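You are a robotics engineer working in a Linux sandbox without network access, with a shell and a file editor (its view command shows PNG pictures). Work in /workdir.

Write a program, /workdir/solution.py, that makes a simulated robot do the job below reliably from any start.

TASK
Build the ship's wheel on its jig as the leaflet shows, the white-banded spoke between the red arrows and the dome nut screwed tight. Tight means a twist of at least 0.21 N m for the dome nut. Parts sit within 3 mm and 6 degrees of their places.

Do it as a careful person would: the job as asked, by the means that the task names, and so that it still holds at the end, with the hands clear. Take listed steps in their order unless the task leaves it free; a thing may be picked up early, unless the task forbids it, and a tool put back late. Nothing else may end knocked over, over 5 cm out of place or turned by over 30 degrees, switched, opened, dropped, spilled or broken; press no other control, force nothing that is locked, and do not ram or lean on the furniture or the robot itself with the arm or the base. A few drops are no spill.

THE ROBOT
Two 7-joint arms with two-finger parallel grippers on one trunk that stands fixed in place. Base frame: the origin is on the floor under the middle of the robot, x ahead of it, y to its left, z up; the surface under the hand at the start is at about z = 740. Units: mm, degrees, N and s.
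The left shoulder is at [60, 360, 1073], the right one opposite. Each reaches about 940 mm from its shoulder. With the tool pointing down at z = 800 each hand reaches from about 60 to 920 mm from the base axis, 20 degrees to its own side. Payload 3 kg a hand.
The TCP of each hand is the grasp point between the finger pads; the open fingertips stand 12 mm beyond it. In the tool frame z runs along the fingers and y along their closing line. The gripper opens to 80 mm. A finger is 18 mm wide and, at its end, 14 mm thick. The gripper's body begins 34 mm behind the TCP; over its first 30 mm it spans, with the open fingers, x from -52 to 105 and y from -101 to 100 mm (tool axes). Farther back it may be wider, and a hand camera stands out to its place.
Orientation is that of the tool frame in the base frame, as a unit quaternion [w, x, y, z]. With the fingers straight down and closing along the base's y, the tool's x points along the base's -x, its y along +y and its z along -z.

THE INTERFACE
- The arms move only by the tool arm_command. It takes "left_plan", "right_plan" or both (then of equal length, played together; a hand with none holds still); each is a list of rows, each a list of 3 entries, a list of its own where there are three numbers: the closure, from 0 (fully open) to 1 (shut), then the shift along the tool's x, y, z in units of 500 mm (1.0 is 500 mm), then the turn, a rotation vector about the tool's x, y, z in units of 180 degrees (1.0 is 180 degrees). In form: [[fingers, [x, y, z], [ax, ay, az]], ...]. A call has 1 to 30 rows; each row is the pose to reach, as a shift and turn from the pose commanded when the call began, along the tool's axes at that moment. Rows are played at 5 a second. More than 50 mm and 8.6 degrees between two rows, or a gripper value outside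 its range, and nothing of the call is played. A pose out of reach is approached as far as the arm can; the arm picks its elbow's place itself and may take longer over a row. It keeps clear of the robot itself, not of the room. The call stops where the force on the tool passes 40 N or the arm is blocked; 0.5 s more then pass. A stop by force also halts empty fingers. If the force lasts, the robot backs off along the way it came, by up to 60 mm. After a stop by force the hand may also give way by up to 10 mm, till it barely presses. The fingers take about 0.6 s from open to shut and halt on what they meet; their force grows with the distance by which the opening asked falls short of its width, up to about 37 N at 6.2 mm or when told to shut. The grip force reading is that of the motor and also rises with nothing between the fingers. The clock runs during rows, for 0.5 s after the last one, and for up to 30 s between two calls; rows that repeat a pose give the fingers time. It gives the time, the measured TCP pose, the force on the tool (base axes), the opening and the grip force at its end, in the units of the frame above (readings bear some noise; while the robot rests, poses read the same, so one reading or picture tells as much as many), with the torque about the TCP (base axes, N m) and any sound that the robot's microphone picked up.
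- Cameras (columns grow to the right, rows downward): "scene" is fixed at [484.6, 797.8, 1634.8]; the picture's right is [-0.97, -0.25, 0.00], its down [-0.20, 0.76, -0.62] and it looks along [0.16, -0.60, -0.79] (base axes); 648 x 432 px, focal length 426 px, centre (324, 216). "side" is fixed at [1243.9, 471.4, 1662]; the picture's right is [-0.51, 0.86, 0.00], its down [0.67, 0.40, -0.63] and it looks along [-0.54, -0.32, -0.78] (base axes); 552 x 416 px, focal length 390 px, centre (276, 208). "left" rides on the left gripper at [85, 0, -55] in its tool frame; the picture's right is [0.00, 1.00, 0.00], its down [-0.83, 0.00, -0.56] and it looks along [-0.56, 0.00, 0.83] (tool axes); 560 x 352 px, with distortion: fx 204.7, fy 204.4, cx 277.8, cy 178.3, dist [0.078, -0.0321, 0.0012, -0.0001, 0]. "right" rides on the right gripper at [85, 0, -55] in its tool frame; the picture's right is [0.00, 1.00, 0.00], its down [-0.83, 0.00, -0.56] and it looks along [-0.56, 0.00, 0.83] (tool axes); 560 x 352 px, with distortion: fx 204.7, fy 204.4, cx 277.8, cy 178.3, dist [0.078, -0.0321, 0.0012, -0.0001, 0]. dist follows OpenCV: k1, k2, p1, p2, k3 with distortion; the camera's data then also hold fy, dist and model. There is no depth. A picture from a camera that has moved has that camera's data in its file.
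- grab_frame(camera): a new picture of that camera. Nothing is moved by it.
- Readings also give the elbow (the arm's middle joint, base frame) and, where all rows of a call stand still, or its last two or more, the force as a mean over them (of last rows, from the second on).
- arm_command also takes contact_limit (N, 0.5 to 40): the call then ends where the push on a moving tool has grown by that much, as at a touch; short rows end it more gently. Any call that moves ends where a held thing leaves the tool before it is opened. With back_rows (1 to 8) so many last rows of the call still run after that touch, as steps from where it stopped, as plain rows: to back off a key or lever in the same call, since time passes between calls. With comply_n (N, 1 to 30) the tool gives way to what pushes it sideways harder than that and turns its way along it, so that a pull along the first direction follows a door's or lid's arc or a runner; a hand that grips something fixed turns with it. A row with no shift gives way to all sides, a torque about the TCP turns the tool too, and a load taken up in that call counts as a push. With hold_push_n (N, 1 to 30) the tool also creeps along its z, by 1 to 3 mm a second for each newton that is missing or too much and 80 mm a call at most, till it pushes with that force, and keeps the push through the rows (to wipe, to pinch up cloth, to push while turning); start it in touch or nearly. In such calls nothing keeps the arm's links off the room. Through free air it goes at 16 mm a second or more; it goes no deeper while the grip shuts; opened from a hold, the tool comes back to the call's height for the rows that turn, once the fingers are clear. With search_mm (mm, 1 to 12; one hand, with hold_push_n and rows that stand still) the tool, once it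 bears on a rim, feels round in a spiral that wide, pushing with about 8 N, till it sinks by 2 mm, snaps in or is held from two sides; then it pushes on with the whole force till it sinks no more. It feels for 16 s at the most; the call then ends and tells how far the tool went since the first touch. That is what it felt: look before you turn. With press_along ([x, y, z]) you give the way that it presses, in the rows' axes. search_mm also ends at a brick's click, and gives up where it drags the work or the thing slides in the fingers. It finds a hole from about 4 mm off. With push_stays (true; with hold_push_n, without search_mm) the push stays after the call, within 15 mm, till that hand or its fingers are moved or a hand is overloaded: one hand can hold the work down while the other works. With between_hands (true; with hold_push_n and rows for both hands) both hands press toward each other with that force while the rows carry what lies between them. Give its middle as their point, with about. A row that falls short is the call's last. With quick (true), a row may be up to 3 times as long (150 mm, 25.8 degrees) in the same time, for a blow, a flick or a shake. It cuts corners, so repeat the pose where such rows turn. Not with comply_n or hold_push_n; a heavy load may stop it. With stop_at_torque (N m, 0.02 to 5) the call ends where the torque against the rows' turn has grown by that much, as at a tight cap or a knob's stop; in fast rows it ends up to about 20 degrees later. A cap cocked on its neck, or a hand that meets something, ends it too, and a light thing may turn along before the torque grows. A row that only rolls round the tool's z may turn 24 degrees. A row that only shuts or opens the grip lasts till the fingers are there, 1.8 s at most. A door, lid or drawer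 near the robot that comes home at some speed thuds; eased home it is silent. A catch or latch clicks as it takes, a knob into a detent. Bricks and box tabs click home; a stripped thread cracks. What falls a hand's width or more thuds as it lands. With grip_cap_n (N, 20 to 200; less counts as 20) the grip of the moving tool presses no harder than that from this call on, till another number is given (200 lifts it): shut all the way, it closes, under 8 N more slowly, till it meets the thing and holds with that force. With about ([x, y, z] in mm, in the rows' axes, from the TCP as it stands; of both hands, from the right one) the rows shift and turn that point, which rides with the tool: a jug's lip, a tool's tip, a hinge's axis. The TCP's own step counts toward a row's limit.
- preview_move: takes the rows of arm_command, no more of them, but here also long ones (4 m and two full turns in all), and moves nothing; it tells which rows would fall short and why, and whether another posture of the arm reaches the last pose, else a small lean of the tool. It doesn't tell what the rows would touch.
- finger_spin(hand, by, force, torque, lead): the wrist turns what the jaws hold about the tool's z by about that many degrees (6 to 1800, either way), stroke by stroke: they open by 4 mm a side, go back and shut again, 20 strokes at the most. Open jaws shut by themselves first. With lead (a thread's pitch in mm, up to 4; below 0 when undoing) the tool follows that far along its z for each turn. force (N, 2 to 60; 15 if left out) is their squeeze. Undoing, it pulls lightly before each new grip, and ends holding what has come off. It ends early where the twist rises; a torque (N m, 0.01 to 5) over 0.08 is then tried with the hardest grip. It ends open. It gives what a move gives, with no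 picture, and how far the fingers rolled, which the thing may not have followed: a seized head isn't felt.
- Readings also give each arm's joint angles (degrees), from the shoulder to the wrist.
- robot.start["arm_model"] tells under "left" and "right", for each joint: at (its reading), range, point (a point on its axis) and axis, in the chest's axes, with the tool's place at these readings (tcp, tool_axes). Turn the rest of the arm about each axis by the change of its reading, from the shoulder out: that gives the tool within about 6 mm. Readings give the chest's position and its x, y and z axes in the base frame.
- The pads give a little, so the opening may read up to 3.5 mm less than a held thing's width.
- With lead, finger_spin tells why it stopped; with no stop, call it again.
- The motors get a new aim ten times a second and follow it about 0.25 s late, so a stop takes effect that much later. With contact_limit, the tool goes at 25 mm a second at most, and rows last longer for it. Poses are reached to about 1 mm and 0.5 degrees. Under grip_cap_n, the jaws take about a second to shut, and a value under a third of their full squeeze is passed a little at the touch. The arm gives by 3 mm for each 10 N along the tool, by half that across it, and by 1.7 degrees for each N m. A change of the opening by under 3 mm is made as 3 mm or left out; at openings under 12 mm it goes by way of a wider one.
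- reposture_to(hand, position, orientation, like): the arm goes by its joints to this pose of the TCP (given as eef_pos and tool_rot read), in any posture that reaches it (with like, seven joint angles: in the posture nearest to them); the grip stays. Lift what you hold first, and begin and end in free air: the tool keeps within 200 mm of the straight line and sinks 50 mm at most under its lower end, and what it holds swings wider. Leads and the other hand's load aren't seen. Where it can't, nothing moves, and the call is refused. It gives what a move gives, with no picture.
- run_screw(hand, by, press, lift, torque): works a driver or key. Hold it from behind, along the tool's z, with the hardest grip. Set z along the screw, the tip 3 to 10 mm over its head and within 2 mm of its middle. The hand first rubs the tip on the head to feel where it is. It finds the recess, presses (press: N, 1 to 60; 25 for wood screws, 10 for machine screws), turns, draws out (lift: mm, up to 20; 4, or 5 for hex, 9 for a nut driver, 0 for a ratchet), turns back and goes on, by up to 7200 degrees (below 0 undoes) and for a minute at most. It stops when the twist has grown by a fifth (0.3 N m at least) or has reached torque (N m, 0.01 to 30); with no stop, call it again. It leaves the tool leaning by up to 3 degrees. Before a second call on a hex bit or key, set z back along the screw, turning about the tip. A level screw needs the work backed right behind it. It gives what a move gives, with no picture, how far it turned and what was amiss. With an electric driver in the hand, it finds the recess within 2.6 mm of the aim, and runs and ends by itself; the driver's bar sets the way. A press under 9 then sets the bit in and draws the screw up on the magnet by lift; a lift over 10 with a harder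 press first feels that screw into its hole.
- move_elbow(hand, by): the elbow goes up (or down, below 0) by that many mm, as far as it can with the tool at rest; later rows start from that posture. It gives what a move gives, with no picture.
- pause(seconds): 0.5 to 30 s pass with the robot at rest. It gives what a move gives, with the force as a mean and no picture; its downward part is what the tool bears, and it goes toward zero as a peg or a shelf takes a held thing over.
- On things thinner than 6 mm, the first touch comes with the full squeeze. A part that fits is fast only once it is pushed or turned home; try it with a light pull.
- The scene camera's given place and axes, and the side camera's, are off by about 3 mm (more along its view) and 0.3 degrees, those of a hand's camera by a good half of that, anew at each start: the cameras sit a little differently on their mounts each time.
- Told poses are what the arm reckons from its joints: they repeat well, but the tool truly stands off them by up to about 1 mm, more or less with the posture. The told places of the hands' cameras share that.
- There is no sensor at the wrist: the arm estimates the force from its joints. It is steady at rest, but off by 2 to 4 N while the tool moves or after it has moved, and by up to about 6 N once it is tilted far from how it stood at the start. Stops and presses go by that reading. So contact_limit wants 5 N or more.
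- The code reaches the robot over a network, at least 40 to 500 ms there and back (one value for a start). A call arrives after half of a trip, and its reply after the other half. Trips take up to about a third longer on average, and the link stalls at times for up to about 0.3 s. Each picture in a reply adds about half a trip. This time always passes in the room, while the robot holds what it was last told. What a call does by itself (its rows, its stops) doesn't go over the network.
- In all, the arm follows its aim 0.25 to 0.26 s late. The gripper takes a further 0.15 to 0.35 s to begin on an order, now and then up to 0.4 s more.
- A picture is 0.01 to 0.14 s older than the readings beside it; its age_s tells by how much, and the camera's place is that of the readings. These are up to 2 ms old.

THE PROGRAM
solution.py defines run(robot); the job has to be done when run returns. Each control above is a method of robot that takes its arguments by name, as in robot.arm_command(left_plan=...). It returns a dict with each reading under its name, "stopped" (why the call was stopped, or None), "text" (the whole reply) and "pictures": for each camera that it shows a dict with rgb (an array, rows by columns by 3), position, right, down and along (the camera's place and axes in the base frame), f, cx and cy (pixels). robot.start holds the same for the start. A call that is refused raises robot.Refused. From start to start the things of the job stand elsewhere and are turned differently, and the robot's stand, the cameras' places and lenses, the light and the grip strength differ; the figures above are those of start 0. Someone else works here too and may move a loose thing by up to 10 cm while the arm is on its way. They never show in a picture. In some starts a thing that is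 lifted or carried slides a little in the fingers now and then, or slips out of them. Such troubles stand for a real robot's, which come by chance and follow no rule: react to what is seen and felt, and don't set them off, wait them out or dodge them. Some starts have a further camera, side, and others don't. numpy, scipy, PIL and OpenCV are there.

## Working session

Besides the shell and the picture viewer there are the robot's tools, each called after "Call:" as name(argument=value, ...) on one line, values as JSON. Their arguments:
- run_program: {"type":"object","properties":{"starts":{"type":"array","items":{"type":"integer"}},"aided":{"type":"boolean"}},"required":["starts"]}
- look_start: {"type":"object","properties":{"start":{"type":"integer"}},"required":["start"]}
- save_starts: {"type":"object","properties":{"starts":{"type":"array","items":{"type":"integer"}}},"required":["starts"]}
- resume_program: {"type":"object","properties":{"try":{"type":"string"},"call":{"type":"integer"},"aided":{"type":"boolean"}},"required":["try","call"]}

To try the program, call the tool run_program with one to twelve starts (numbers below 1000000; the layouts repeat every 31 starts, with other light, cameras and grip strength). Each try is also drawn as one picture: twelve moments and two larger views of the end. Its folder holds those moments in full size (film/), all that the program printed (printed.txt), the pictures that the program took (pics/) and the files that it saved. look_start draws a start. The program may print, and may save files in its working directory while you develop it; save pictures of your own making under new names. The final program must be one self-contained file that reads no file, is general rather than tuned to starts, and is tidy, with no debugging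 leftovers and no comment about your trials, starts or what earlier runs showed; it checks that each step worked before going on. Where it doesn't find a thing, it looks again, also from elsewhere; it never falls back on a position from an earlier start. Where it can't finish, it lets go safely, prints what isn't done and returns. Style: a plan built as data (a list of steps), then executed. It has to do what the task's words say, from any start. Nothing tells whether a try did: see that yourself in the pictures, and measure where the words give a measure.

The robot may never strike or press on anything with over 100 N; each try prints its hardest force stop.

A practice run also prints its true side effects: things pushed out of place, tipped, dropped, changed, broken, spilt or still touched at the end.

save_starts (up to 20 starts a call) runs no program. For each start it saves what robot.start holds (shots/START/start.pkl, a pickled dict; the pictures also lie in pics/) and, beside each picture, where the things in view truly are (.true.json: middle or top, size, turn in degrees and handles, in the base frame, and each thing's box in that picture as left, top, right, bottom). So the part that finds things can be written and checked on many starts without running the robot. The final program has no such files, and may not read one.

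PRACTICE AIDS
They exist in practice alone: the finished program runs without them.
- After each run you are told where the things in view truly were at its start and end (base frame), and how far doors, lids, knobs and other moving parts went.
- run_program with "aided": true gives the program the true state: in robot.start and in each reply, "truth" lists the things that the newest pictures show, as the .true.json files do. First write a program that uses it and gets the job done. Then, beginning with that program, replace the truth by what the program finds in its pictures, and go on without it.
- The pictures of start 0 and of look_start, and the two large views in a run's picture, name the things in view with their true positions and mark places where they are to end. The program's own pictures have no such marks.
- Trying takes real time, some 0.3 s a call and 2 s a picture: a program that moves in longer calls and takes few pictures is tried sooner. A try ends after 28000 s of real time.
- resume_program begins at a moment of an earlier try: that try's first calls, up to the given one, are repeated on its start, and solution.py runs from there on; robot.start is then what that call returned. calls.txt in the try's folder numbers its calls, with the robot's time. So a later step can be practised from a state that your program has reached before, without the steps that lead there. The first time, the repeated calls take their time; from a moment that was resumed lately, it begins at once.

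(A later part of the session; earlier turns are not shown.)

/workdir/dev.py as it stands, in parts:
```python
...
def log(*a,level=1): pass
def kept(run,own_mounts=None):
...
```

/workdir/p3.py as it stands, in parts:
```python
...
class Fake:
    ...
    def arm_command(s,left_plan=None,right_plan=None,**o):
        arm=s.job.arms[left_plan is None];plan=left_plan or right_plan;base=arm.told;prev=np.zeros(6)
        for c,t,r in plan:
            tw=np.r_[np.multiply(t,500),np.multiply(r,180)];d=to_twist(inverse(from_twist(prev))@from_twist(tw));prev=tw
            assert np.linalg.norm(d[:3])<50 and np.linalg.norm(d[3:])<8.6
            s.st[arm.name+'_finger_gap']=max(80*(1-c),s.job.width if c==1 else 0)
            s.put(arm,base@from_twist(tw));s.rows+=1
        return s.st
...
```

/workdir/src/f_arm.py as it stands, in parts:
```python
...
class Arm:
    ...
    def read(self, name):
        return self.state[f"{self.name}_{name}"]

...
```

```bash
cd /workdir && cat src/i_job.py devtail.py build.py dev.py R L
```

```text
# ---------------------------------------------------------------------------------------------
# Carrying out the plan

ATTEMPTS = 12
LOOK_HEIGHT = 65.0
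TOUCH = 6.0
THREAD_PITCH = 1.25
TWIST = 0.3

# Ways in which a part may have slid in the fingers, in the tool's axes
SLIDES = [frame((0, 0, 7)), frame((7, 0, 0)), frame((-7, 0, 0)), frame(pitch=9), frame(pitch=-9)]


class Job(Scene):
    def __init__(self, robot):
        super().__init__(robot)
        self.checked = set()
        self.tight = False

    def undone(self):
        return [step for step in PLAN if step not in self.seated and step not in self.checked]

    def build(self):
        attempts = Counter()
        while self.undone():
            step = self.undone()[0]
            attempts[step] += 1
            if attempts[step] > ATTEMPTS:
                return
            log("STEP", step)
            try:
                self.free_hands()
                if self.area is None:
                    self.survey()
                self.find_lost()
                if step is self.undone()[0]:
                    self.attempt(step)
            except Trouble as trouble:
                log("TROUBLE", trouble)
                print(f"{step}: {trouble}")

    def finish(self):
        for _ in range(4):
            try:
                self.free_hands()
                self.use(None)
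                return
            except Trouble as trouble:
                log("TROUBLE", trouble)
                print(f"clearing the hands: {trouble}")

    def attempt(self, step):
        if step.action == "check":
            self.recheck(self.views_round(self.jig.pose[:2, 3]))
            if not self.lost:
                self.checked.add(step)
            return
        part = self.choose(step)
        if self.in_place(step, part.pose) and (step.action == "seat" or self.tight):
            return self.accept(step, part)
        if step.kind in (HUB, *SPOKES) and any(other.kind is CAP for other in self.seated):
            raise Trouble("it lies under the cap")
        part, seat = (self.in_the_way(step, part), None) if self.in_the_way(step, part) else (part, self.seat(step))
        way = self.way_for(part, seat, self.arms)
        self.inspect(part, way)
        arm, way = way.arm, self.way_for(part, seat, [way.arm])
        self.pick(part, way)
        if not way.final:
            return self.lay_down(arm, way.goal)
        self.insert(step, way)
        self.let_go(arm)
        if step.action == "screw on":
            self.screw(arm, part)
        self.back_off(arm)
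        self.confirm(step, part, arm)

    # Choosing

    def choose(self, step):
        """The loose part that suits this step best, with an eye on the steps to come."""
        parts = [part for part in self.loose if part.kind is step.kind]
        if not parts:
            self.survey_again()
            raise Trouble(f"no {step.kind.name} was in sight")
        strays = [part for part in parts
                  if part.pose[2, 3] > TABLE_HEIGHT + part.kind.rest + 3 or apart(part.pose, self.jig.pose) < JIG_RADIUS + 20]
        parts = strays or parts
        steps = [other for other in self.undone() if other.kind is step.kind][:len(parts)]
        costs = [[min(direct_way(self.arms, part, self.seat(other), self.things(part) if other is step else []).cost, 80)
                  for part in parts] for other in steps]
        return parts[linear_sum_assignment(costs)[1][0]]

    def in_the_way(self, step, part):
        """Another loose part that lies where this one has to go, if there is one."""
        room = Relief([Part(step.kind, self.seat(step))], 4)
        return next((other for other in self.loose if other is not part
                     and room.under(carry(other.pose, other.shape.points)).max() > TABLE_HEIGHT), None)

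    def way_for(self, part, seat, arms):
        """Straight to the seat if that can be done, else by way of a better place on the table.
        With no seat, just to a free place."""
        things, way, placers = self.things(part), Way(math.inf), [None]
        if seat is not None:
            way = direct_way(arms, part, seat, things)
            placers = [arm for arm in self.arms if way.cost > 70 and any(
                effort(arm, goal @ grip.pose) < math.inf for goal in alike(part.kind, seat) for grip in seating_grips(part.kind))]
        ways = [way_aside(take, part, self, placer, seat)
                for placer in placers for arm in arms for take in ways_to_take(arm, part, things)]
        way = min([way] + ways, key=lambda other: other.cost + 40 * (not other.final))
        if way.cost == math.inf:
            self.lose(part)
            raise Trouble(f"there is no way to take the {part.kind.name}")
        log(" way", way.arm.name, round(way.cost), "final" if way.final else ("relay", way.goal[:2, 3].round(), round(tilt_of(way.goal)), to_twist(way.grip.pose).round(), way.grip.width), part.pose[:2, 3], "lean", round(lean_of(part.pose @ way.grip.pose)), way.arm.posture(part.pose @ way.grip.pose).round()[[3, 5, 6]], way.arm.posture(way.goal @ way.grip.pose).round()[[3, 5, 6]])
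        return way

    # Taking and laying down

    def inspect(self, part, way):
        """Measure the part from just above."""
        arm = way.arm
        self.use(arm)
        arm.travel(arm.within_reach(lifted(part.pose @ way.grip.pose, LOOK_HEIGHT)))
        view = arm.look()
        pose, score = measure([view], part.kind, part.pose, (3, 3, 0.7, 0, 0, 4), self.things(part))
        log(" inspect", to_twist(inverse(part.pose) @ pose), round(score, 2))
        if score < 0.5:
            self.lose(part)
            raise Trouble(f"the {part.kind.name} is no longer where it was")
        part.pose = square_up([view], pose) if part.kind is HUB else pose

    def pick(self, part, way):
        arm, tool = way.arm, part.pose @ way.grip.pose
        above = arm.within_reach(lifted(tool, LOOK_HEIGHT))
        if np.linalg.norm(to_twist(inverse(arm.pose) @ tool)[3:]) > 25:
            arm.travel(above)
        arm.open_to(way.grip.width + SPARE_OPENING)
        arm.go(above, lifted(tool, 32))
        stopped = arm.follow([tool], stride=5, contact_limit=10)
        log(" down", stopped, to_twist(inverse(tool) @ arm.pose), arm.read("force"), arm.read("finger_gap"))
        if stopped or abs(arm.open_to(0) - way.grip.width) > 4.5:
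            arm.failures.append(tool)
            self.lose(part)
            raise Trouble(f"the fingers did not get hold of the {part.kind.name}")
        log(" gap", arm.read("finger_gap"), arm.read("grip_force"))
        x, y, z = carry(inverse(self.jig.pose), part.pose[:3, 3])
        if part.kind is NUT and math.hypot(x, y) < 5 and z < STUD_HEIGHT:
            self.unscrew(arm)
        self.loose.remove(part)
        arm.part, arm.held = part, inverse(way.grip.pose)

    def bring(self, arm, goal):
        path = carrying_path(arm, goal, self)
        log(" path", len(path), [round(pose[2, 3]) for pose in path[::3]])
        arm.go(*path)
        log(" brought", np.round(arm.read("joint angles")), arm.read("finger_gap"))

    def lower(self, arm, pose, stride=1.3):
        """Lower the held part to the pose. Returns how far above it the part was stopped."""
        stopped = arm.follow([pose @ inverse(arm.held)], stride=stride, contact_limit=TOUCH)
        log("  lower", "STOP" if stopped else "", to_twist(inverse(pose) @ arm.pose @ arm.held), arm.read("force"))
        return (arm.pose @ arm.held - pose)[2, 3]

    def let_go(self, arm):
        """Count the held part as lying where it is now."""
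        part, arm.part = arm.part, None
        part.pose = arm.pose @ arm.held
        self.loose.append(part)
        return part

    def back_off(self, arm):
        """Open the fingers just enough, take them up, and then open them wide."""
        if arm.closure == 1 and arm.read("finger_gap") > 6:
            arm.open_to(arm.read("finger_gap") + SPARE_OPENING)
        arm.go(arm.within_reach(lifted(arm.pose, 30)), arm.within_reach(lifted(arm.pose, LOOK_HEIGHT)))
        arm.open_to(FULL_OPENING)

    def lay_down(self, arm, goal):
        self.bring(arm, goal)
        self.lower(arm, shifted(goal, (0, 0, -0.5)), stride=3)
        self.lose(self.let_go(arm))
        self.back_off(arm)

    def free_hands(self):
        """After an attempt that went wrong: lay down what is still held, and get clear."""
        for arm in self.arms:
            if arm.part and arm.open_to(0) < 6:
                log("DROPPED", arm.part.kind.name, to_twist(arm.pose @ arm.held), "jig", to_twist(inverse(self.jig.pose) @ arm.pose @ arm.held)[:3])
                self.lose(self.let_go(arm))
            if arm.part:
                part, grip = arm.part, Grip(inverse(arm.held), arm.read("finger_gap"))
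                part.pose = arm.pose @ arm.held
                laid = laid_down(part, grip)[1]
                way = Way(math.inf) if laid is None else way_aside(Way(0, arm, grip, laid), part, self)
                self.lay_down(arm, way.goal if way.arm else shifted(part.pose, (0, 0, TABLE_HEIGHT - part.pose[2, 3])))
            if arm.closure > 0:
                self.back_off(arm)

    # Seating

    def measure_held(self, arm, near):
        """Measure how the part sits in the fingers, and the seated parts just before the camera."""
        part, kind = arm.part, arm.part.kind
        part.pose = arm.pose @ arm.held
        view = self.sight(arm, [part])
        tries = []
        for slide in [np.eye(4)] + SLIDES:
            tries.append(measure([view], kind, arm.pose @ slide @ arm.held, (2, 2, 2, 3, 3, 3), self.things()))
            if tries[0][1] > 0.78:
                break
        part.pose, score = best_of(tries)
        log("  held", to_twist(inverse(arm.pose @ arm.held) @ part.pose), round(score, 2), [round(t[1], 2) for t in tries[:-1]], "slid" if np.linalg.norm(to_twist(inverse(arm.pose @ arm.held) @ part.pose)) > 3.5 else "")
        if score < 0.5:
            raise Trouble(f"the {kind.name} cannot be made out in the fingers")
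        arm.held = inverse(arm.pose) @ part.pose
        for other in near:
            if apart(other.pose, view.pose) < 70:
                self.refresh(view, other, [part])

    def enter(self, step, arm, high, low):
        """Line the held part up over its seat at the height `high` and lower it to `low`."""
        for x, y, turn in step.kind.nudges:
            self.measure_held(arm, self.neighbours(step))
            goal = nearest_alike(step.kind, self.seat(step), arm.part.pose) @ frame((x, y, 0), turn)
            arm.go(*(shifted(goal, (0, 0, up)) @ inverse(arm.held) for up in ((arm.part.pose - goal)[2, 3], high)))
            if self.lower(arm, shifted(goal, (0, 0, low))) < 3:
                return
            log("  BLOCKED")
            arm.go(shifted(arm.pose, (0, 0, (goal - arm.pose @ arm.held)[2, 3] + high + 2)))
        raise Trouble(f"the {step.kind.name} does not go in")

    def insert(self, step, way):
        self.bring(way.arm, way.goal)
        for high, low in step.kind.stages:
            self.enter(step, way.arm, high, low)

    def confirm(self, step, part, arm):
        """Look at the part from above; it counts as seated only if it is seen in its place."""
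        near = self.neighbours(step)
        middle = np.mean([thing.pose[:2, 3] for thing in (part, *near)], axis=0)
        arm.go(arm.within_reach(shifted(arm.pose, (*middle - part.pose[:2, 3], 0))))
        view = self.sight(arm, [])
        part.pose, score = measure([view], part.kind, part.pose, (1.5, 1.5, 2, 2, 2, 2), self.things(part))
        log(" confirm", self.misfit(step, part.pose), round(score, 2))
        if score < 0.55 or not self.in_place(step, part.pose):
            self.lose(part)
            raise Trouble(f"the {part.kind.name} is not seen in its place")
        self.accept(step, part)
        for other in [part] + near if part.kind.period > 60 else []:
            self.refresh(view, other)
        log(" nominal", self.misfit(step, part.pose)[[0, 1, 5]])

    def accept(self, step, part):
        part.pose = frame((*part.pose[:2, 3], self.nominal_seat(step)[2, 3]), yaw_of(part.pose))
        self.loose.remove(part)
        self.seated[step] = part

    # The nut

    def screw(self, arm, nut):
        """Run the nut down, and see that it sinks, until it stands the twist twice in a row."""
        start, firm = nut.pose[2, 3], 0
        for count in range(9):
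            stopped = arm.spin(by=720, force=20, torque=TWIST, lead=THREAD_PITCH)
            firm = firm + 1 if "rose to the torque" in (stopped or "") else 0
            view, guess = self.sight(arm, []), frame((*self.jig.pose[:2, 3], (arm.pose @ arm.held)[2, 3]))
            nut.pose, score = best_of(measure([view], NUT, guess @ twin, (0.5, 0.5, 3, 2, 2, 12), self.things(nut))
                                      for twin in NUT.twins)
            log("  nut", to_twist(inverse(self.jig.pose) @ nut.pose), round(score, 2))
            self.tight = firm > 1
            if self.tight:
                return
            if score < 0.4 or count and nut.pose[2, 3] > start - 1.5:
                break
        self.lose(nut)
        raise Trouble("the dome nut does not run down its thread")

    def unscrew(self, arm):
        """Take a nut that sits on the stud off it."""
        self.tight = False
        for _ in range(3):
            arm.spin(by=-1800, force=20, torque=2 * TWIST, lead=-THREAD_PITCH)
            if arm.read("finger_gap") < NUT.width + 6:
                return
        raise Trouble("the dome nut does not come off")


def run(robot):
    job = Job(robot)
    job.build()
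    job.finish()
    for step in job.undone():
        print(f"not done: {step}")
    log("END", [str(step) for step in job.undone()])
import pickle, time
np.set_printoptions(precision=2,suppress=True,linewidth=200)
LOG=open('log.txt','w')
KEPT=[]
def log(*a,level=1):
    print(*a,file=LOG,flush=True)
def keep(arm,view):
    KEPT.append(dict(name=arm.name,tcp=arm.pose,gap=arm.read('finger_gap'),mount=arm.mount.pose,table=arm.table,t=arm.state['t']))
    log('   look',len(KEPT)-1,arm.name,'t',arm.state['t'],level=2)
    pickle.dump(KEPT,open('kept.pkl','wb'))
"""python3 build.py [extra.py]: concatenates src/*.py (+ a development tail) into solution.py"""
import glob,sys
parts=[open(f).read().rstrip('\n') for f in sorted(glob.glob('/workdir/src/*.py'))]
parts+=[open(f).read().rstrip('\n') for f in sys.argv[1:]]
open('/workdir/solution.py','w').write('\n\n\n'.join(parts)+'\n')
import glob,os,sys,time,json,pickle
os.environ.setdefault('OMP_NUM_THREADS','1');os.environ.setdefault('OPENBLAS_NUM_THREADS','1')
for _f in sorted(glob.glob('/workdir/src/*.py')): exec(compile(open(_f).read(),_f,'exec'))
import geo
from PIL import Image, ImageDraw
np.set_printoptions(precision=2,suppress=True,linewidth=200)
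NOM=frame([85,0,-54.6]);NOM[:3,:3]=np.array([[0,1,0],[-.8273,0,-.5618],[-.5618,0,.8273]]).T
def mk(p,mount=None,gap=80):
    v=View(geo.load(p),mount);v.name=p.split('/')[-1]
    if 'left' in p or 'right' in p: v.blockers=[Body(v.told.pose@inverse(NOM),shape=finger_shape(gap))]
    v.table=table_tint([v])
    return v
def draw(v,bodies,s=4,others=(),pad=12,maxw=620,full=False):
    P=[];G=[]
    for b in bodies:
        t=Trace(v,b,list(bodies)+list(others),3)
        if len(t.index): P.append(t.origin);G.append(t.match(.7)[1])
    if not P: return Image.fromarray(v.rgb.astype(np.uint8))
    P=np.concatenate(P);G=np.concatenate(G)
    if full: pad=999
    lo=np.maximum(P.min(0)-pad,0).astype(int);hi=np.minimum(P.max(0)+pad,v.size).astype(int)
    s=min(s,maxw/(hi-lo).max())
    im=Image.fromarray(np.clip(v.rgb*1.3,0,255).astype(np.uint8)).crop((*lo,*hi));im=im.resize((int(im.width*s),int(im.height*s)),Image.BICUBIC)
    d=ImageDraw.Draw(im)
    for p,g in zip((P-lo+.5)*s,G): d.point([p[0],p[1]],fill=(0,255,0) if g>.4 else (255,0,255))
    d.text((2,2),getattr(v,'name',''),fill=(255,255,0))
    return im
def truth(s):
    T={}
    for f in glob.glob(f'/workdir/shots/{s}/pics/*.true.json'):
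        for t in json.load(open(f))['things']: T[(t['name'],tuple(t['centre']))]=t
    return list(T.values())
def log(*a,level=1): pass
def kept(run,own_mounts=None):
    run=glob.glob(f'/workdir/runs/{run}*')[0]
    K=pickle.load(open(run+'/kept.pkl','rb'))
    files=sorted((f for f in glob.glob(run+'/pics/*.png') if '/000_' not in f and ('left' in f or 'right' in f)),key=lambda f:int(os.path.basename(f).split('_')[0]))
    class L:
        def __len__(s): return min(len(K),len(files))
        def __getitem__(s,i):
            k=K[i];p=geo.load(files[i]);p['position']=carry(k['tcp'],CAMERA_PLACE)
            v=View(p,own_mounts[k['name']] if own_mounts else Body(k['mount']),k['table']);v.blockers=[Body(k['tcp'],shape=finger_shape(k['gap']))]
            v.name=f"{i} {os.path.basename(files[i])}";v.k=k;v.file=files[i]
            return v
    return L()
#!/bin/bash
for r in "$@"; do for d in runs/$r*; do echo "== $d"; grep -E 'STEP|TROUBLE|BLOCK|DROP|MOVED|END|lag|relay|slid$| search|missing \{.+\}' $d/log.txt | sed -E "s/ degrees//; s/STEP (seat|screw on) the (white-banded )?//; s/STEP check the wheel/chk/; s/spoke at /s/; s/segment at /g/; s/^ *way (left|right) ([0-9]+) \('relay'.*/ RELAY \1 \2/; s/^ *held (\[[^]]*\]).*/ slid\1/; s/^stock.*missing/MISSING/; s/  +/ /g" | cut -c1-150 | tr '\n' ';'; echo; done; done
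#!/bin/bash
# L run [from-pattern]
sed -n "/${2:-^stock}/,\$p" runs/$1*/log.txt | grep -v -E "^ *(cmd|swing|look)" | cut -c1-${3:-190}
```

```bash
cd /workdir && for r in 018_start0 019_start22; do echo "=== $r"; ./L $r "STEP screw" 230 | head -60; done
```

```text
=== 018_start0
=== 019_start22
STEP screw on the dome nut
TROUBLE there is no way to take the dome nut
STEP screw on the dome nut
   lie 0 [580.35 -99.98 752.19  -1.77   1.26 -18.  ] 0.93630487
   lie 45 [580.6  -99.94 751.77 -11.07 -35.41 -14.94] 0.92919964
   lie 90 [ 580.54 -100.04  749.52   10.41  -23.12   50.74] 0.8738467
   lie 125 [580.36 -99.96 748.3   -8.19  27.25  49.62] 0.8900058
   rough [([580.0, -101.0, 754.0, -58.0, 165.0, 4.0], np.float64(0.89)), ([581.0, -100.0, 740.0, 0.0, -1.0, -20.0], np.float64(0.87)), ([581.0, -100.0, 740.0, 0.0, -1.0, -20.0], np.float64(0.87))]
 search dome nut [ 580.09 -100.1 ] [ 580.27 -100.14  753.47  -60.51  168.35   -1.34] 0.92
   recheck dome nut loose [ 0.   -0.01  0.01 -0.05  0.06  0.03] 0.92
   recheck spoke 225 [-0.53 -0.45  0.3   0.12  0.14 -0.43] 0.82
   recheck segment 202.5 [-0.67 -0.01 -0.14 -0.2   0.09 -0.12] 0.92
   recheck segment 247.5 [-0.26 -0.39  0.36 -0.35  0.01 -0.06] 0.89
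TROUBLE there is no way to take the dome nut
STEP screw on the dome nut
   lie 0 [580.36 -99.95 752.21   0.26   2.2  -20.41] 0.942424
   lie 45 [580.66 -99.63 751.28  14.93 -31.68  38.92] 0.9344487
   lie 90 [580.24 -99.48 748.52  14.65 -19.34  88.66] 0.87969416
   lie 125 [580.38 -99.38 746.99  -0.56  29.56  48.09] 0.8929266
   rough [([580.0, -100.0, 740.0, -0.0, 0.0, 40.0], np.float64(0.89)), ([580.0, -100.0, 740.0, -0.0, 0.0, -20.0], np.float64(0.89)), ([580.0, -100.0, 740.0, 0.0, 1.0, 97.0], np.float64(0.88))]
 search dome nut [ 580.28 -100.15] [580.42 -99.9  740.     0.     0.   -20.06] 0.89
   recheck dome nut loose [ 0.    0.01  0.03 -0.07 -0.09 -0.04] 0.89
   recheck spoke 225 [-0.6  -0.68  0.34  0.08 -0.01 -0.52] 0.82
   recheck segment 202.5 [-0.75 -0.44 -0.05  0.03  0.47 -0.36] 0.91
   recheck segment 247.5 [-0.5  -0.14  0.28 -0.62  0.24  0.17] 0.89
 way left 0 final [580.43 -99.89] lean 0 [ 89.  39. -69.] [ 78.  50. -67.]
 inspect [-0.94 -0.58 -0.26  0.    0.    0.23] 0.69
 way left 0 final [ 579.34 -100.11] lean 0 [ 89.  39. -68.] [ 78.  50. -67.]
 down None [ 0.45  0.33  0.34 -0.16  0.03 -0.18] [2.8, 0.9, -0.1] 34.5
 gap 27.6 44.8
 path 12 [786, 799, 799, 831]
 brought [ 26.  50.  -3.  78.   3.  51. -68.] 27.6
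  sight 0.83 [ 0.75 -0.02 -0.39  0.03 -0.03 -0.15]
  held [ 0.09  0.85  1.11  1.75  0.1  -0.2 ] 0.75 [np.float64(0.74), np.float64(0.31), np.float64(0.75), np.float64(0.73), np.float64(0.74)] 
  lower STOP [ 0.33  0.    5.35  0.    0.04 -0.26] [2.3, -0.8, 0.0]
  BLOCKED
  sight 0.85 [ 0.73  0.09 -0.95  0.04 -0.01 -0.11]
  held [ 0.11  0.32  0.07  0.59 -0.07 -0.75] 0.72 [np.float64(0.72), np.float64(0.31), np.float64(0.72), np.float64(0.72), np.float64(0.72)] 
  lower STOP [-0.07 -0.2   6.01 -0.13  0.02  0.02] [0.9, 0.7, 0.9]
  BLOCKED
  sight 0.84 [ 0.78  0.06 -0.75  0.04 -0.03 -0.12]
  held [-0.16 -0.66 -0.23 -1.08  0.19  1.6 ] 0.72 [np.float64(0.72), np.float64(0.55), np.float64(0.71), np.float64(0.71), np.float64(0.71)] 
  lower STOP [ 0.34  0.61  4.3   0.17 -0.02  0.08] [2.8, -0.8, -0.7]
  BLOCKED
  sight 0.84 [ 0.37  0.24 -0.77  0.03  0.01 -0.1 ]
  held [-0.01  0.42  0.09  0.72  0.18 -0.56] 0.69 [np.float64(0.69), np.float64(0.51), np.float64(0.69), np.float64(0.69), np.float64(0.68)] 
  lower STOP [ 0.91 -0.46  5.92 -0.01  0.04  0.02] [1.0, 0.4, -1.0]
  BLOCKED
  sight 0.82 [ 0.42  0.15 -0.5   0.03  0.03 -0.1 ]
  held [-0.1   0.37  0.2   0.42  0.08 -1.11] 0.73 [np.float64(0.72), np.float64(0.56), np.float64(0.73), np.float64(0.72), np.float64(0.72)] 
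  lower STOP [ 1.34 -0.68  5.85 -0.08 -0.19  0.05] [1.2, 0.4, 0.4]
  BLOCKED
  sight 0.82 [ 0.91  0.14 -0.12  0.06 -0.01 -0.14]
  held [-0.02 -0.71 -0.11 -1.06 -0.2   0.91] 0.73 [np.float64(0.73), np.float64(0.36), np.float64(0.72), np.float64(0.73), np.float64(0.73)] 
  lower STOP [ 1.14 -0.68  5.31  0.02 -0.19 -0.17] [2.8, 0.0, 0.4]
  BLOCKED
TROUBLE the dome nut does not go in
STEP screw on the dome nut
 path 12 [830, 800, 798, 797]
 brought [ 42.  47.  -1.  92.   2.  39. -50.] 27.6
```

```bash
cd /workdir && for r in 019_start4 019_start10; do echo "=== $r"; ./L $r "STEP screw" 250 | head -36; done; ls runs/019_start4; grep -i -E "nut|dome" runs/019_start4/*.txt | grep -v log.txt | head
```

```text
=== 019_start4
STEP screw on the dome nut
 way right 2 final [520.83 -53.67] lean 0 [124.  22.  38.] [68. 54.  5.]
 inspect [-0.23 -0.14  0.11  0.    0.   -1.09] 0.93
 way right 2 final [520.68 -53.9 ] lean 0 [124.  22.  39.] [68. 54.  5.]
 down None [-0.01  0.1   0.31 -0.01 -0.11 -0.21] [1.6, 1.5, -1.3] 35.1
 gap 27.7 27.1
 path 11 [786, 799, 801, 831]
 brought [30. 55.  7. 69. -7. 56.  8.] 27.7
  sight 0.87 [ 0.32  0.21  0.19 -0.01 -0.04 -0.01]
  held [-1.07  0.34  0.62  0.25  1.59 -0.95] 0.88 [] 
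  lower STOP [-0.78  0.48  0.77 -0.04  0.23 -0.17] [0.5, -0.4, 0.1]
 spin ['t: 872.8', 'fingers rolled: 720.0', 'strokes: 6'] [684.53  69.96 812.77] 42.5
  sight 0.83 [-0.07  0.15  0.23  0.04  0.01 -0.01]
  nut [-0.66 -0.66 46.45 -0.21  0.52  0.12] 0.89
 spin ['t: 924.6', 'fingers rolled: 720.0', 'strokes: 6'] [684.91  69.97 809.13] 42.5
  sight 0.82 [ 0.12  0.05  0.3   0.05 -0.02 -0.02]
  nut [-0.92 -0.46 43.21  0.12  0.94 60.54] 0.89
 spin ['t: 976.3', 'fingers rolled: 720.0', 'strokes: 6'] [684.91  70.27 806.31] 42.5
  sight 0.77 [-0.02  0.24  0.49 -0.03 -0.01  0.01]
  nut [-0.4  -0.24 40.13 -0.16  0.27 -0.83] 0.89
 spin ['t: 989.7', 'fingers rolled: 11.0', 'strokes: 2', 'stopped: the twist at the wrist rose to the torque asked for'] [684.97  69.91 806.3 ] 42.5
  sight 0.78 [ 0.13  0.26  0.45  0.01  0.   -0.01]
  nut [-0.43 -0.16 40.06 -0.11  0.35 44.6 ] 0.91
 spin ['t: 1002.5', 'fingers rolled: 1.0', 'strokes: 2', 'stopped: the twist at the wrist rose to the torque asked for'] [684.81  70.07 806.28] 42.5
  sight 0.81 [-0.01  0.24  0.33 -0.02 -0.04 -0.04]
  nut [-0.38 -0.12 40.13 -0.15  0.21 42.89] 0.91
  sight 0.86 [-0.04 -0.06 -0.16 -0.06 -0.   -0.03]
 confirm [ -0.69   0.49  -0.57   0.35   1.04 -17.14] 0.89
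TROUBLE the dome nut is not seen in its place
STEP screw on the dome nut
   lie 0 [764.3   -5.48 767.07 -12.69 -18.82  -2.91] 0.020512719
   lie 45 [763.21  -3.12 778.98   5.41  -9.12  52.64] 0.01838913
   lie 90 [568.52  67.09 764.09  -4.12  -4.66  89.85] 0.023348695
   lie 125 [766.59 -14.68 764.25   0.34  16.16 134.93] 0.025311692
   rough []
 search dome nut [684.08  69.64] None 0
=== 019_start10
STEP screw on the dome nut
 way right 0 final [389.55  84.61] lean 0 [124.  22. -52.] [ 86.  46. -47.]
 inspect [-0.08  0.   -0.22  0.    0.    0.81] 0.88
 way right 0 final [389.48  84.59] lean 0 [124.  22. -53.] [ 86.  46. -47.]
 down None [-0.02 -0.34  0.2   0.07  0.09  0.01] [-1.0, 0.2, -0.4] 34.8
 gap 27.5 26.4
 path 10 [800, 801, 815, 831]
 brought [ 43.  45.  -1.  87.   1.  47. -48.] 27.5
  sight 0.83 [ 0.24 -0.13 -0.08 -0.03 -0.02  0.01]
  held [ 0.12 -0.76  0.94 -0.99 -0.14  0.26] 0.89 [] 
  lower STOP [ 0.23 -0.01  3.76 -0.08  0.09  0.08] [-0.1, 0.4, -0.9]
  BLOCKED
  sight 0.86 [ 0.3  -0.42 -0.19 -0.01 -0.04 -0.01]
  held [-0.13 -0.    0.   -0.02  0.18 -0.39] 0.87 [] 
  lower STOP [ 0.08 -0.85  0.57 -0.19  0.16  0.26] [0.2, -0.5, 1.2]
 spin ['t: 818.1', 'fingers rolled: 720.0', 'strokes: 6'] [584.96 119.27 812.54] 42.8
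  sight 0.79 [ 0.37  0.18 -0.1  -0.02 -0.02 -0.03]
  nut [ 0.12 -0.76 46.2  -0.72  0.1  -0.66] 0.84
 spin ['t: 869.8', 'fingers rolled: 720.0', 'strokes: 6'] [584.95 119.92 810.01] 42.8
  sight 0.8 [ 0.27 -0.22 -0.2  -0.04 -0.06  0.02]
  nut [ 0.03 -0.8  42.83 -1.33 -0.01 -0.08] 0.82
 spin ['t: 923.0', 'fingers rolled: 720.0', 'strokes: 6'] [585.23 119.05 807.01] 42.8
  sight 0.85 [ 0.44 -0.11  0.29 -0.09 -0.02 -0.02]
  nut [ 0.14 -0.38 40.07 -0.16 -0.06 -0.19] 0.82
 spin ['t: 936.2', 'fingers rolled: 2.0', 'strokes: 2', 'stopped: the twist at the wrist rose to the torque asked for'] [584.77 119.56 806.64] 43.8
  sight 0.8 [ 0.19 -0.26  0.06 -0.04  0.07  0.02]
  nut [  0.13  -0.54  40.13   0.16  -0.1  -13.15] 0.89
 spin ['t: 948.9', 'fingers rolled: 2.0', 'strokes: 2', 'stopped: the twist at the wrist rose to the torque asked for'] [584.88 119.42 806.67] 43.8
  sight 0.81 [ 0.22 -0.17  0.04 -0.01  0.02  0.01]
  nut [ 0.02 -0.57 40.16 -0.12 -0.31 44.1 ] 0.9
  sight 0.86 [ 0.13 -0.3  -0.41 -0.13 -0.03  0.  ]
 confirm [  0.43  -0.01  -2.02   0.05  -0.28 -16.5 ] 0.77
TROUBLE the dome nut is not seen in its place
STEP screw on the dome nut
   lie 0 [702.79 120.99 759.62 -22.86   4.91  -8.95] 0.019234737
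   lie 45 [666.55  39.45 770.3   19.21  -2.49 127.97] 0.015053457
calls.txt
film
film.png
kept.pkl
log.txt
pics
printed.txt
solution.py
runs/019_start4/printed.txt:screw on the dome nut: the dome nut is not seen in its place
runs/019_start4/printed.txt:screw on the dome nut: the dome nut is no longer where it was
runs/019_start4/printed.txt:screw on the dome nut: the dome nut does not come off
runs/019_start4/printed.txt:screw on the dome nut: the dome nut slipped out of the fingers
runs/019_start4/printed.txt:screw on the dome nut: the dome nut slipped out of the fingers
runs/019_start4/printed.txt:screw on the dome nut: the dome nut is not seen in its place
runs/019_start4/printed.txt:screw on the dome nut: the dome nut is not seen in its place
runs/019_start4/printed.txt:screw on the dome nut: the dome nut is no longer where it was
runs/019_start4/printed.txt:screw on the dome nut: the dome nut does not come off
runs/019_start4/printed.txt:screw on the dome nut: the dome nut slipped out of the fingers
```

```bash
cd /workdir && sed -n '/STEP screw/,$p' runs/019_start22/log.txt | grep -E "look|held|inspect|lower" | head -40 | cut -c1-120; cat d6.py; ./L 019_start22 "STEP screw" 230 | sed -n 60,120p | cut -c1-170
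```

```text
   look 108 right t 969.1
   look 109 right t 973.1
   look 110 right t 977.1
   look 111 right t 986.1
   look 112 right t 990.1
   look 113 right t 994.0
   look 114 left t 1005.1
 inspect [-0.94 -0.58 -0.26  0.    0.    0.23] 0.69
   look 115 left t 1016.2
  held [ 0.09  0.85  1.11  1.75  0.1  -0.2 ] 0.75 [np.float64(0.74), np.float64(0.31), np.float64(0.75), np.float64(0.73
  lower STOP [ 0.33  0.    5.35  0.    0.04 -0.26] [2.3, -0.8, 0.0]
   look 116 left t 1020.9
  held [ 0.11  0.32  0.07  0.59 -0.07 -0.75] 0.72 [np.float64(0.72), np.float64(0.31), np.float64(0.72), np.float64(0.72
  lower STOP [-0.07 -0.2   6.01 -0.13  0.02  0.02] [0.9, 0.7, 0.9]
   look 117 left t 1025.3
  held [-0.16 -0.66 -0.23 -1.08  0.19  1.6 ] 0.72 [np.float64(0.72), np.float64(0.55), np.float64(0.71), np.float64(0.71
  lower STOP [ 0.34  0.61  4.3   0.17 -0.02  0.08] [2.8, -0.8, -0.7]
   look 118 left t 1030.1
  held [-0.01  0.42  0.09  0.72  0.18 -0.56] 0.69 [np.float64(0.69), np.float64(0.51), np.float64(0.69), np.float64(0.69
  lower STOP [ 0.91 -0.46  5.92 -0.01  0.04  0.02] [1.0, 0.4, -1.0]
   look 119 left t 1035.2
  held [-0.1   0.37  0.2   0.42  0.08 -1.11] 0.73 [np.float64(0.72), np.float64(0.56), np.float64(0.73), np.float64(0.72
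  lower STOP [ 1.34 -0.68  5.85 -0.08 -0.19  0.05] [1.2, 0.4, 0.4]
   look 120 left t 1039.9
  held [-0.02 -0.71 -0.11 -1.06 -0.2   0.91] 0.73 [np.float64(0.73), np.float64(0.36), np.float64(0.72), np.float64(0.73
  lower STOP [ 1.14 -0.68  5.31  0.02 -0.19 -0.17] [2.8, 0.0, 0.4]
  lower STOP [ 1.22 -1.07  1.59 -0.22 -0.27  0.16] [0.4, 0.2, -0.5]
   look 121 right t 1065.5
   look 122 right t 1069.5
   look 123 right t 1073.5
   look 124 left t 1084.6
 inspect [-1.12 -0.39 -0.45  0.    0.   -0.86] 0.74
   look 125 left t 1095.6
  held [ 0.11  0.87  0.71  0.34 -0.36  0.04] 0.76 [np.float64(0.76), np.float64(0.22), np.float64(0.76), np.float64(0.76
  lower STOP [ 0.31 -0.    4.51  0.   -0.    0.13] [0.4, -0.1, 0.5]
   look 126 left t 1100.4
  held [-0.27 -0.05 -0.49  1.03  0.76 -0.36] 0.72 [np.float64(0.71), np.float64(0.6), np.float64(0.72), np.float64(0.72)
  lower STOP [-0.44  0.36  0.32  0.33  0.23  0.16] [1.7, 1.3, 0.0]
   look 127 left t 1156.8
   look 128 left t 1210.5
from dev import *
K=kept(sys.argv[1]);idx=[int(a) for a in sys.argv[2:]]
n=len(idx);c=min(n,3);W=Image.new('RGB',(560*c,352*((n+c-1)//c)))
for k,i in enumerate(idx):
    im=Image.fromarray(K[i].rgb.astype(np.uint8));ImageDraw.Draw(im).text((2,2),str(i),fill=(255,255,0));W.paste(im,(560*(k%c),352*(k//c)))
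W.save('v/a.png')
 brought [ 42.  47.  -1.  92.   2.  39. -50.] 27.6
  lower STOP [ 1.22 -1.07  1.59 -0.22 -0.27  0.16] [0.4, 0.2, -0.5]
   lie 0 [ 581.02 -101.4   752.39   -3.66   -2.01   -1.92] 0.94383353
   lie 45 [ 581.44 -101.88  751.79  -16.63  -32.14  -53.83] 0.9297388
   lie 90 [ 580.59 -102.92  747.6     5.27  -26.06 -122.99] 0.8863186
   lie 125 [ 580.81 -102.05  748.69   41.33   -7.08 -174.29] 0.8994695
   rough [([581.0, -102.0, 740.0, -1.0, 0.0, 1.0], np.float64(0.84)), ([581.0, -102.0, 740.0, -1.0, 0.0, 1.0], np.float64(0.84)), ([581.0, -102.0, 740.0, -1.0, 0.0, 1.0],
 search dome nut [ 581.21 -101.07] [ 581.2  -101.69  740.      0.      0.      0.47] 0.84
   recheck dome nut loose [-0.    0.    0.   -1.11  0.2  -0.08] 0.84
   recheck spoke 225 [-0.59 -0.5  -0.21  0.52 -0.1  -0.49] 0.82
   recheck segment 202.5 [-0.76 -0.25 -0.79 -0.17 -0.35 -0.16] 0.91
   recheck segment 247.5 [ 0.24 -1.55  1.28 -0.98 -0.05  0.27] 0.87
 way left 1 final [ 581.2  -101.69] lean 0 [ 89.  40. -48.] [ 78.  50. -67.]
 inspect [-1.12 -0.39 -0.45  0.    0.   -0.86] 0.74
 way left 1 final [ 580.08 -102.08] lean 0 [ 89.  40. -49.] [ 78.  50. -67.]
 down None [-0.31  0.52 -0.15  0.24 -0.08 -0.06] [3.0, 1.2, -1.1] 34.9
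 gap 27.6 44.2
 path 12 [786, 797, 801, 831]
 brought [ 24.  50.  -1.  78.   1.  52. -67.] 27.6
  sight 0.82 [ 0.71  0.13 -0.41  0.07 -0.04 -0.14]
  held [ 0.11  0.87  0.71  0.34 -0.36  0.04] 0.76 [np.float64(0.76), np.float64(0.22), np.float64(0.76), np.float64(0.76), np.float64(0.76)] 
  lower STOP [ 0.31 -0.    4.51  0.   -0.    0.13] [0.4, -0.1, 0.5]
  BLOCKED
  sight 0.83 [ 0.86 -0.05 -0.45  0.02 -0.   -0.1 ]
  held [-0.27 -0.05 -0.49  1.03  0.76 -0.36] 0.72 [np.float64(0.71), np.float64(0.6), np.float64(0.72), np.float64(0.72), np.float64(0.71)] 
  lower STOP [-0.44  0.36  0.32  0.33  0.23  0.16] [1.7, 1.3, 0.0]
 spin ['t: 1156.8', 'fingers rolled: 720.0', 'strokes: 6'] [735.71  69.51 814.12] 42.8
  sight 0.75 [ 0.44 -0.43 -0.4  -0.03  0.04 -0.14]
  nut [-0.46  1.17 46.68 -0.07 -0.09  0.29] 0.78
 spin ['t: 1210.5', 'fingers rolled: 720.0', 'strokes: 6'] [735.3   70.26 812.32] 42.8
  sight 0.81 [ 0.47 -0.24 -0.43 -0.01  0.05 -0.19]
  nut [-0.45  1.17 43.43  0.53 -0.31  0.2 ] 0.8
 spin ['t: 1264.0', 'fingers rolled: 720.0', 'strokes: 6'] [735.79  70.03 810.73] 42.8
  sight 0.84 [ 0.62  0.1  -0.26 -0.02 -0.   -0.16]
  nut [-0.26  0.8  40.5  -0.07 -0.06 60.18] 0.81
 spin ['t: 1277.9', 'fingers rolled: 11.0', 'strokes: 2', 'stopped: the twist at the wrist rose to the torque asked for'] [735.63  69.76 810.69] 42.8
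  sight 0.85 [ 0.28 -0.12 -0.7   0.1   0.04 -0.11]
  nut [ -0.32   0.66  40.33  -0.05   0.05 -15.37] 0.8
 spin ['t: 1291.2', 'fingers rolled: 1.0', 'strokes: 2', 'stopped: the twist at the wrist rose to the torque asked for'] [735.45  70.37 810.55] 42.8
  sight 0.84 [ 0.32 -0.05 -0.69  0.08 -0.07 -0.11]
  nut [-0.07  0.77 40.45  0.07 -0.11 40.74] 0.79
  sight 0.84 [ 0.35 -0.84 -0.9  -0.11  0.03 -0.17]
 confirm [  0.41   0.46  -1.29  -0.44  -0.95 -20.52] 0.65
TROUBLE the dome nut is not seen in its place
STEP screw on the dome nut
   lie 0 [734.31 -48.38 770.81  -4.4  -15.33  -0.82] 0.014526583
   lie 45 [ 724.34   68.32  794.61  -16.97   17.5  -130.8 ] 0.0014369239
   lie 90 [ 738.26  -45.91  769.01    6.72   -5.72 -142.08] 0.01629019
   lie 125 [734.39 -43.69 764.35  -1.64  -2.32 -94.18] 0.014919364
   rough []
 search dome nut [735.75  70.39] None 0
   lie 0 [708.02  79.63 779.01   8.36 -15.72  13.18] 0.12458656
   lie 45 [708.3   79.74 779.14  27.62  -9.1  124.71] 0.12637997
   lie 90 [708.44  78.94 779.58  23.01   9.88 139.95] 0.122874394
   lie 125 [709.23  79.73 780.4   52.2    6.89 140.33] 0.115589604
   rough [([721.0, 73.0, 780.0, 75.0, -75.0, -95.0], np.float64(0.34)), ([721.0, 73.0, 780.0, 115.0, -46.0, -124.0], np.float64(0.34)), ([713.0, 83.0, 766.0, 8.0, -25.0, 
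 search dome nut [765.75  40.39] [721.41  73.79 780.06  65.64 -79.05 -88.08] 0.34
   lie 0 [817.76 159.69 773.97   3.52   2.83   9.  ] 0.00093763345
   lie 45 [726.51 109.32 795.65  -9.02  -4.51  35.82] 0.0055456883
   lie 90 [ 722.45  105.62  792.82  -13.43  -27.05 -140.34] 0.0065244115
   lie 125 [817.73 157.08 767.57  15.76 -14.19   5.55] 0.0009667067
```

```bash
cd /workdir && cat > d12.py <<'E'
from dev import *
# crops of the held nut with the fitted edges
out=[]
for run,idx in (('019_start22',[114,115,117,126]),('019_start4',None),('019_start10',None)):
    K=kept(run)
    if idx is None:
        import re
        L=open(glob.glob(f'runs/{run}')[0]+'/log.txt').read().split('STEP screw')[1]
        idx=[int(x) for x in re.findall(r'look (\d+)',L)][:2]
    for i in idx:
        v=K[i]
        im=Image.fromarray(v.rgb.astype(np.uint8)).crop((200,110,360,270)).resize((400,400),Image.BICUBIC)
        ImageDraw.Draw(im).text((2,2),run+' '+str(i),fill=(255,255,0))
        out.append(im)
W=Image.new('RGB',(1600,800))
for k,im in enumerate(out): W.paste(im,(400*(k%4),400*(k//4)))
W.save('v/a.png')
E
python3 d12.py
```

```text
(no output)
```

View /workdir/v/a.png

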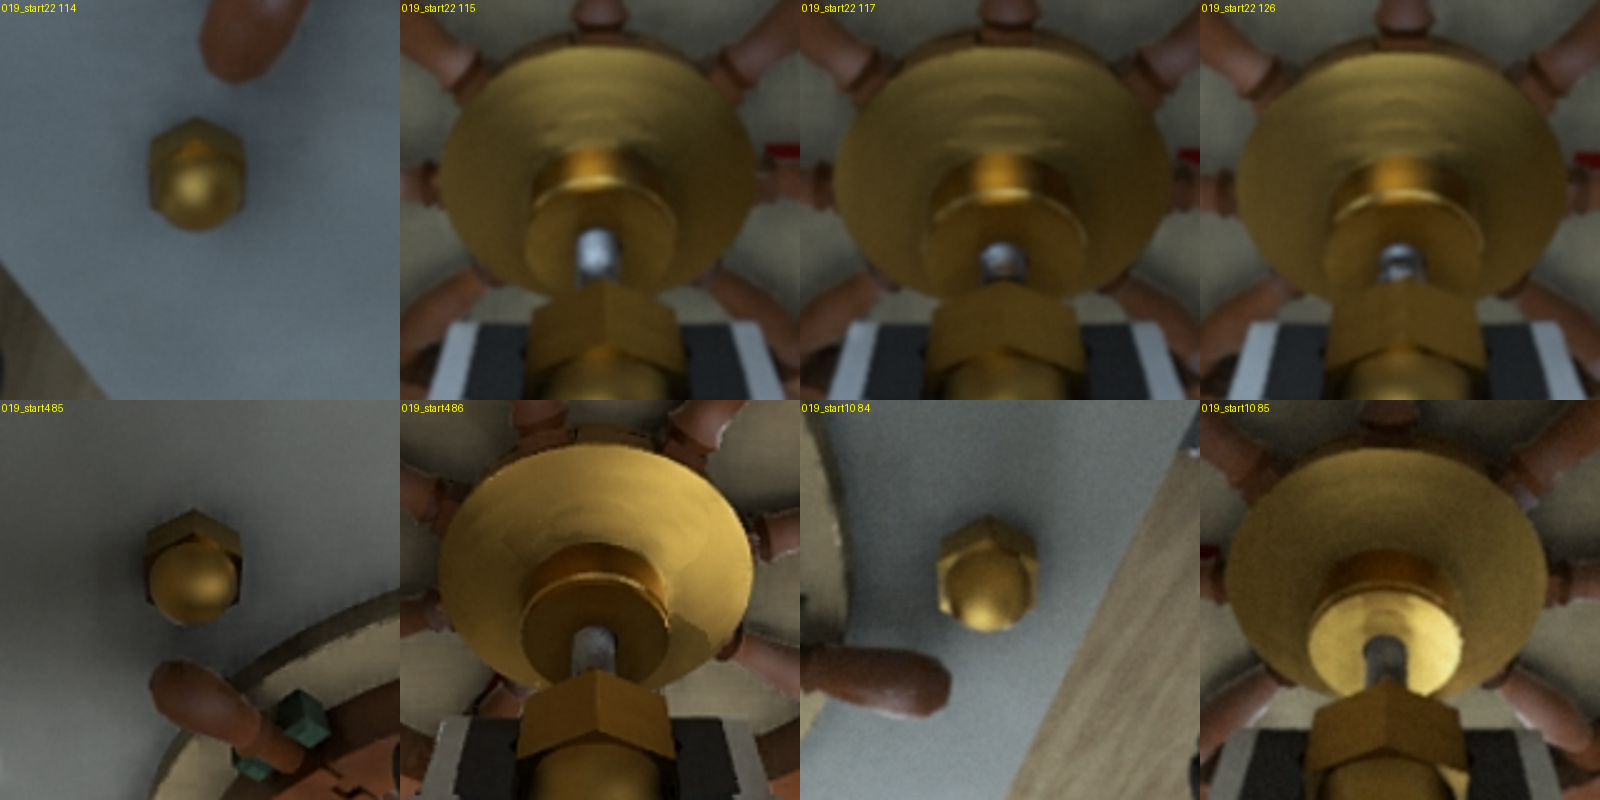

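```bash
cd /workdir && ./L 019_start22 "STEP check" 150 | head -75; grep -n -E "hold_push|search_mm" runs/*/solution.py | head -3; sed -n '1,3p;$p' runs/019_start22/calls.txt; grep -n -B1 -A3 "1016\.\|1020\." runs/019_start22/calls.txt | cut -c1-200 | head -30
```

```text
STEP check the wheel
   recheck hub 0.0 [-1.14  0.53 -0.2   0.03  0.19  0.41] 0.77
   recheck white-banded spoke 0 [-0.48 -1.12  0.04 -0.58 -0.   -0.22] 0.74
   recheck spoke 90 [-1.58  0.02 -0.57 -0.07  0.23  0.25] 0.75
   recheck spoke 180 [ 0.1   1.13 -1.12 -0.1   0.01 -0.36] 0.79
   recheck spoke 270 [ 0.83 -1.29 -0.13  0.5   0.04 -0.18] 0.78
   recheck spoke 45 [-0.63 -0.74 -0.56 -0.96 -0.04 -0.01] 0.79
   recheck spoke 135 [-1.4   1.12 -0.17 -1.13  0.53 -0.45] 0.72
   recheck spoke 225 [ 1.05 -0.93  0.09 -0.   -0.26 -0.28] 0.76
   recheck spoke 315 [ 0.38 -1.12 -0.22  0.11 -0.2   0.31] 0.82
   recheck segment 22.5 [-0.98 -0.69 -0.64 -0.68 -0.15 -0.78] 0.86
   recheck segment 112.5 [-1.43  1.05 -0.67  0.08 -0.73 -0.29] 0.87
   recheck segment 202.5 [ 0.54 -0.65 -0.73  0.38  0.17 -1.01] 0.82
   recheck segment 292.5 [ 0.71 -1.09 -0.81 -1.18  0.12 -0.7 ] 0.87
   recheck segment 67.5 [-0.5  -0.81 -1.25  1.02 -0.1   0.87] 0.84
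   recheck segment 157.5 [ 0.3   1.58 -1.75 -0.9   0.97 -0.08] 0.89
   recheck segment 247.5 [ 2.12 -1.67 -1.51  0.53 -0.87  0.08] 0.84
MOVED segment
   recheck segment 337.5 [ 1.31 -0.68 -1.33 -0.1  -1.58 -0.89] 0.83
STEP seat the segment at 247.5 degrees
   lie 0 [ 686.99  -38.44  760.18    7.31  -10.8  -114.54] 0.7971987
   lie 90 [ 694.02  -41.89  759.54    2.9    18.68 -112.49] 0.80576956
   lie -90 [ 694.12  -41.3   759.66    3.53   22.67 -113.53] 0.8156658
   rough [([689.0, -40.0, 762.0, -1.0, -1.0, -113.0], np.float64(0.88)), ([689.0, -40.0, 762.0, -1.0, -1.0, -113.0], np.float64(0.88)), ([689.0, -40.0
 search segment [689.75 -40.39] [ 689.29  -39.88  762.     -0.     -0.   -112.96] 0.89
   recheck dome nut loose [-0.14 -0.07  0.34 -1.28 -3.54  0.68] 0.85
   recheck segment loose [-0.01 -0.01 -0.38  0.69 -0.21  0.01] 0.89
   recheck hub 0.0 [ 0.16 -0.2   0.48 -0.1   0.26  0.22] 0.76
   recheck spoke 180 [-0.56  0.2  -0.25  0.95  0.16 -0.42] 0.83
   recheck spoke 270 [-0.61 -0.47  0.1   0.61 -0.06 -0.11] 0.88
   recheck spoke 225 [-0.4  -0.86 -0.06  0.37  0.11 -0.4 ] 0.86
   recheck spoke 315 [-0.03  0.68  0.06  0.41 -0.08  0.41] 0.84
   recheck segment 202.5 [-0.26 -0.95 -0.66  0.25 -0.   -0.64] 0.9
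   recheck segment 292.5 [-0.   -0.16 -0.23  0.61 -1.97 -0.25] 0.89
STEP check the wheel
   recheck hub 0.0 [-1.26  0.27  0.26 -0.26 -0.23  0.3 ] 0.76
   recheck white-banded spoke 0 [ 0.19 -1.4  -0.16 -0.68 -0.38 -0.06] 0.73
   recheck spoke 90 [-2.22 -0.25 -0.1  -0.76  0.48  0.39] 0.73
   recheck spoke 180 [-0.1   1.2  -0.86 -0.02  0.01 -0.35] 0.77
   recheck spoke 270 [ 1.05 -1.19 -0.1   0.02  0.12 -0.37] 0.75
   recheck spoke 45 [-0.84 -0.76 -0.54 -0.67 -0.17  0.  ] 0.78
   recheck spoke 135 [-1.29  0.92 -0.28 -0.67  0.16 -0.29] 0.72
   recheck spoke 225 [ 1.22 -0.76 -0.06  0.98 -0.25 -0.25] 0.78
   recheck spoke 315 [ 0.45 -1.32  0.37 -0.99 -0.2   0.33] 0.79
   recheck segment 22.5 [-1.54  0.33  0.37  0.17 -0.29  0.39] 0.82
   recheck segment 112.5 [-1.41  0.57 -0.95 -1.09 -0.57 -1.49] 0.84
   recheck segment 202.5 [ 0.78 -0.55 -0.74  0.49 -0.17 -0.98] 0.83
   recheck segment 292.5 [ 0.91 -1.73 -0.6   1.33 -0.03  0.24] 0.79
   recheck segment 67.5 [-0.66 -0.51 -1.18  0.17 -0.34  0.62] 0.86
   recheck segment 157.5 [ 0.23  1.1  -1.69  0.54  0.99  0.23] 0.86
   recheck segment 337.5 [ 2.22 -0.86 -1.78  1.77 -1.34  0.74] 0.82
MOVED segment
   recheck segment 247.5 [ 2.01 -1.81 -1.41  1.04 -0.62  0.32] 0.83
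MOVED segment
STEP seat the segment at 247.5 degrees
   lie 0 [844.7   20.38 758.26 -24.05 -13.86 151.33] 0.80040205
   lie 90 [847.08  24.57 758.39  -4.86   1.04 157.76] 0.80882895
   lie -90 [845.25  21.81 759.8    7.24  -7.6  -22.96] 0.8160317
   rough [([846.0, 23.0, 760.0, 1.0, -1.0, -23.0], np.float64(0.84)), ([846.0, 23.0, 760.0, 1.0, -1.0, -23.0], np.float64(0.84)), ([844.0, 23.0, 764.0
 search segment [846.72  24.46] [846.21  23.01 762.     0.     0.   -22.56] 0.84
   recheck segment loose [-0.01  0.02 -1.63  0.68 -0.52 -0.02] 0.84
   recheck hub 0.0 [-0.78  0.76 -0.41  0.23  0.12  0.16] 0.79
   recheck white-banded spoke 0 [-0.74 -0.73 -0.82 -0.74  0.38 -0.34] 0.76
   recheck spoke 90 [-0.85  0.01 -1.17 -1.23  0.2   0.19] 0.74
   recheck spoke 180 [-0.03  0.53 -1.27 -0.34  0.3  -0.43] 0.76
   recheck spoke 270 [ 0.53 -1.51 -0.62  2.05 -0.31 -0.05] 0.8
   recheck spoke 45 [-0.72 -0.25 -1.27 -1.02 -0.25 -0.01] 0.78
   recheck spoke 315 [-0.03 -1.08 -0.34  0.44 -0.18  0.2 ] 0.84
   recheck segment 22.5 [-1.2   0.38 -1.47 -0.57  0.47 -0.13] 0.87
   recheck segment 292.5 [ 0.7  -1.21 -1.45 -0.11 -1.56 -0.46] 0.87
   recheck segment 67.5 [-1.15 -1.84 -0.45 -0.44  0.51 -0.25] 0.86
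   lie 0 [ 693.75  -40.02  759.2   -14.16    9.33 -106.05] 0.78933746
   lie 90 [ 694.22  -42.25  759.65    3.01   18.22 -112.84] 0.8025836
   lie -90 [ 694.26  -41.71  759.54    1.19   22.4  -112.91] 0.8112823
   rough [([690.0, -40.0, 762.0, -0.0, -0.0, -113.0], np.float64(0.89)), ([690.0, -40.0, 762.0, -1.0, -0.0, -113.0], np.float64(0.88)), ([690.0, -40.0
1 0.1 s grab_frame
2 1.8 s reposture_to
3 3.0 s reposture_to
792 1794.9 s reposture_to
491-491 1012.9 s arm_command
492:492 1016.2 s arm_command
493:493 1016.4 s grab_frame
494-494 1017.9 s arm_command
495-495 1019.8 s arm_command
496:496 1020.9 s arm_command
497-497 1021.1 s grab_frame
498-498 1022.6 s arm_command
499-499 1024.1 s arm_command
```

```bash
cd /workdir && cat > solution.py <<'E'
import numpy as np
def show(r):
    print([l for l in r["text"].split("\n") if not l.startswith(("right_","chest","left_joint","left_elbow"))])
def run(robot):
    show(robot.start)
    still=[[1.0,[0,0,0],[0,0,0]]]
    show(robot.arm_command(left_plan=still*3,hold_push_n=8,search_mm=3))
    show(robot.arm_command(left_plan=still*3))
    for k in range(5):
        show(robot.finger_spin(hand="left",by=720,force=20,torque=0.3,lead=1.5))
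    for tq in (0.4,0.6,0.8,1.0,1.3,1.6,2.0):
        show(robot.finger_spin(hand="left",by=90,force=20,torque=tq,lead=1.5))
E
```

```text
(no output)
```

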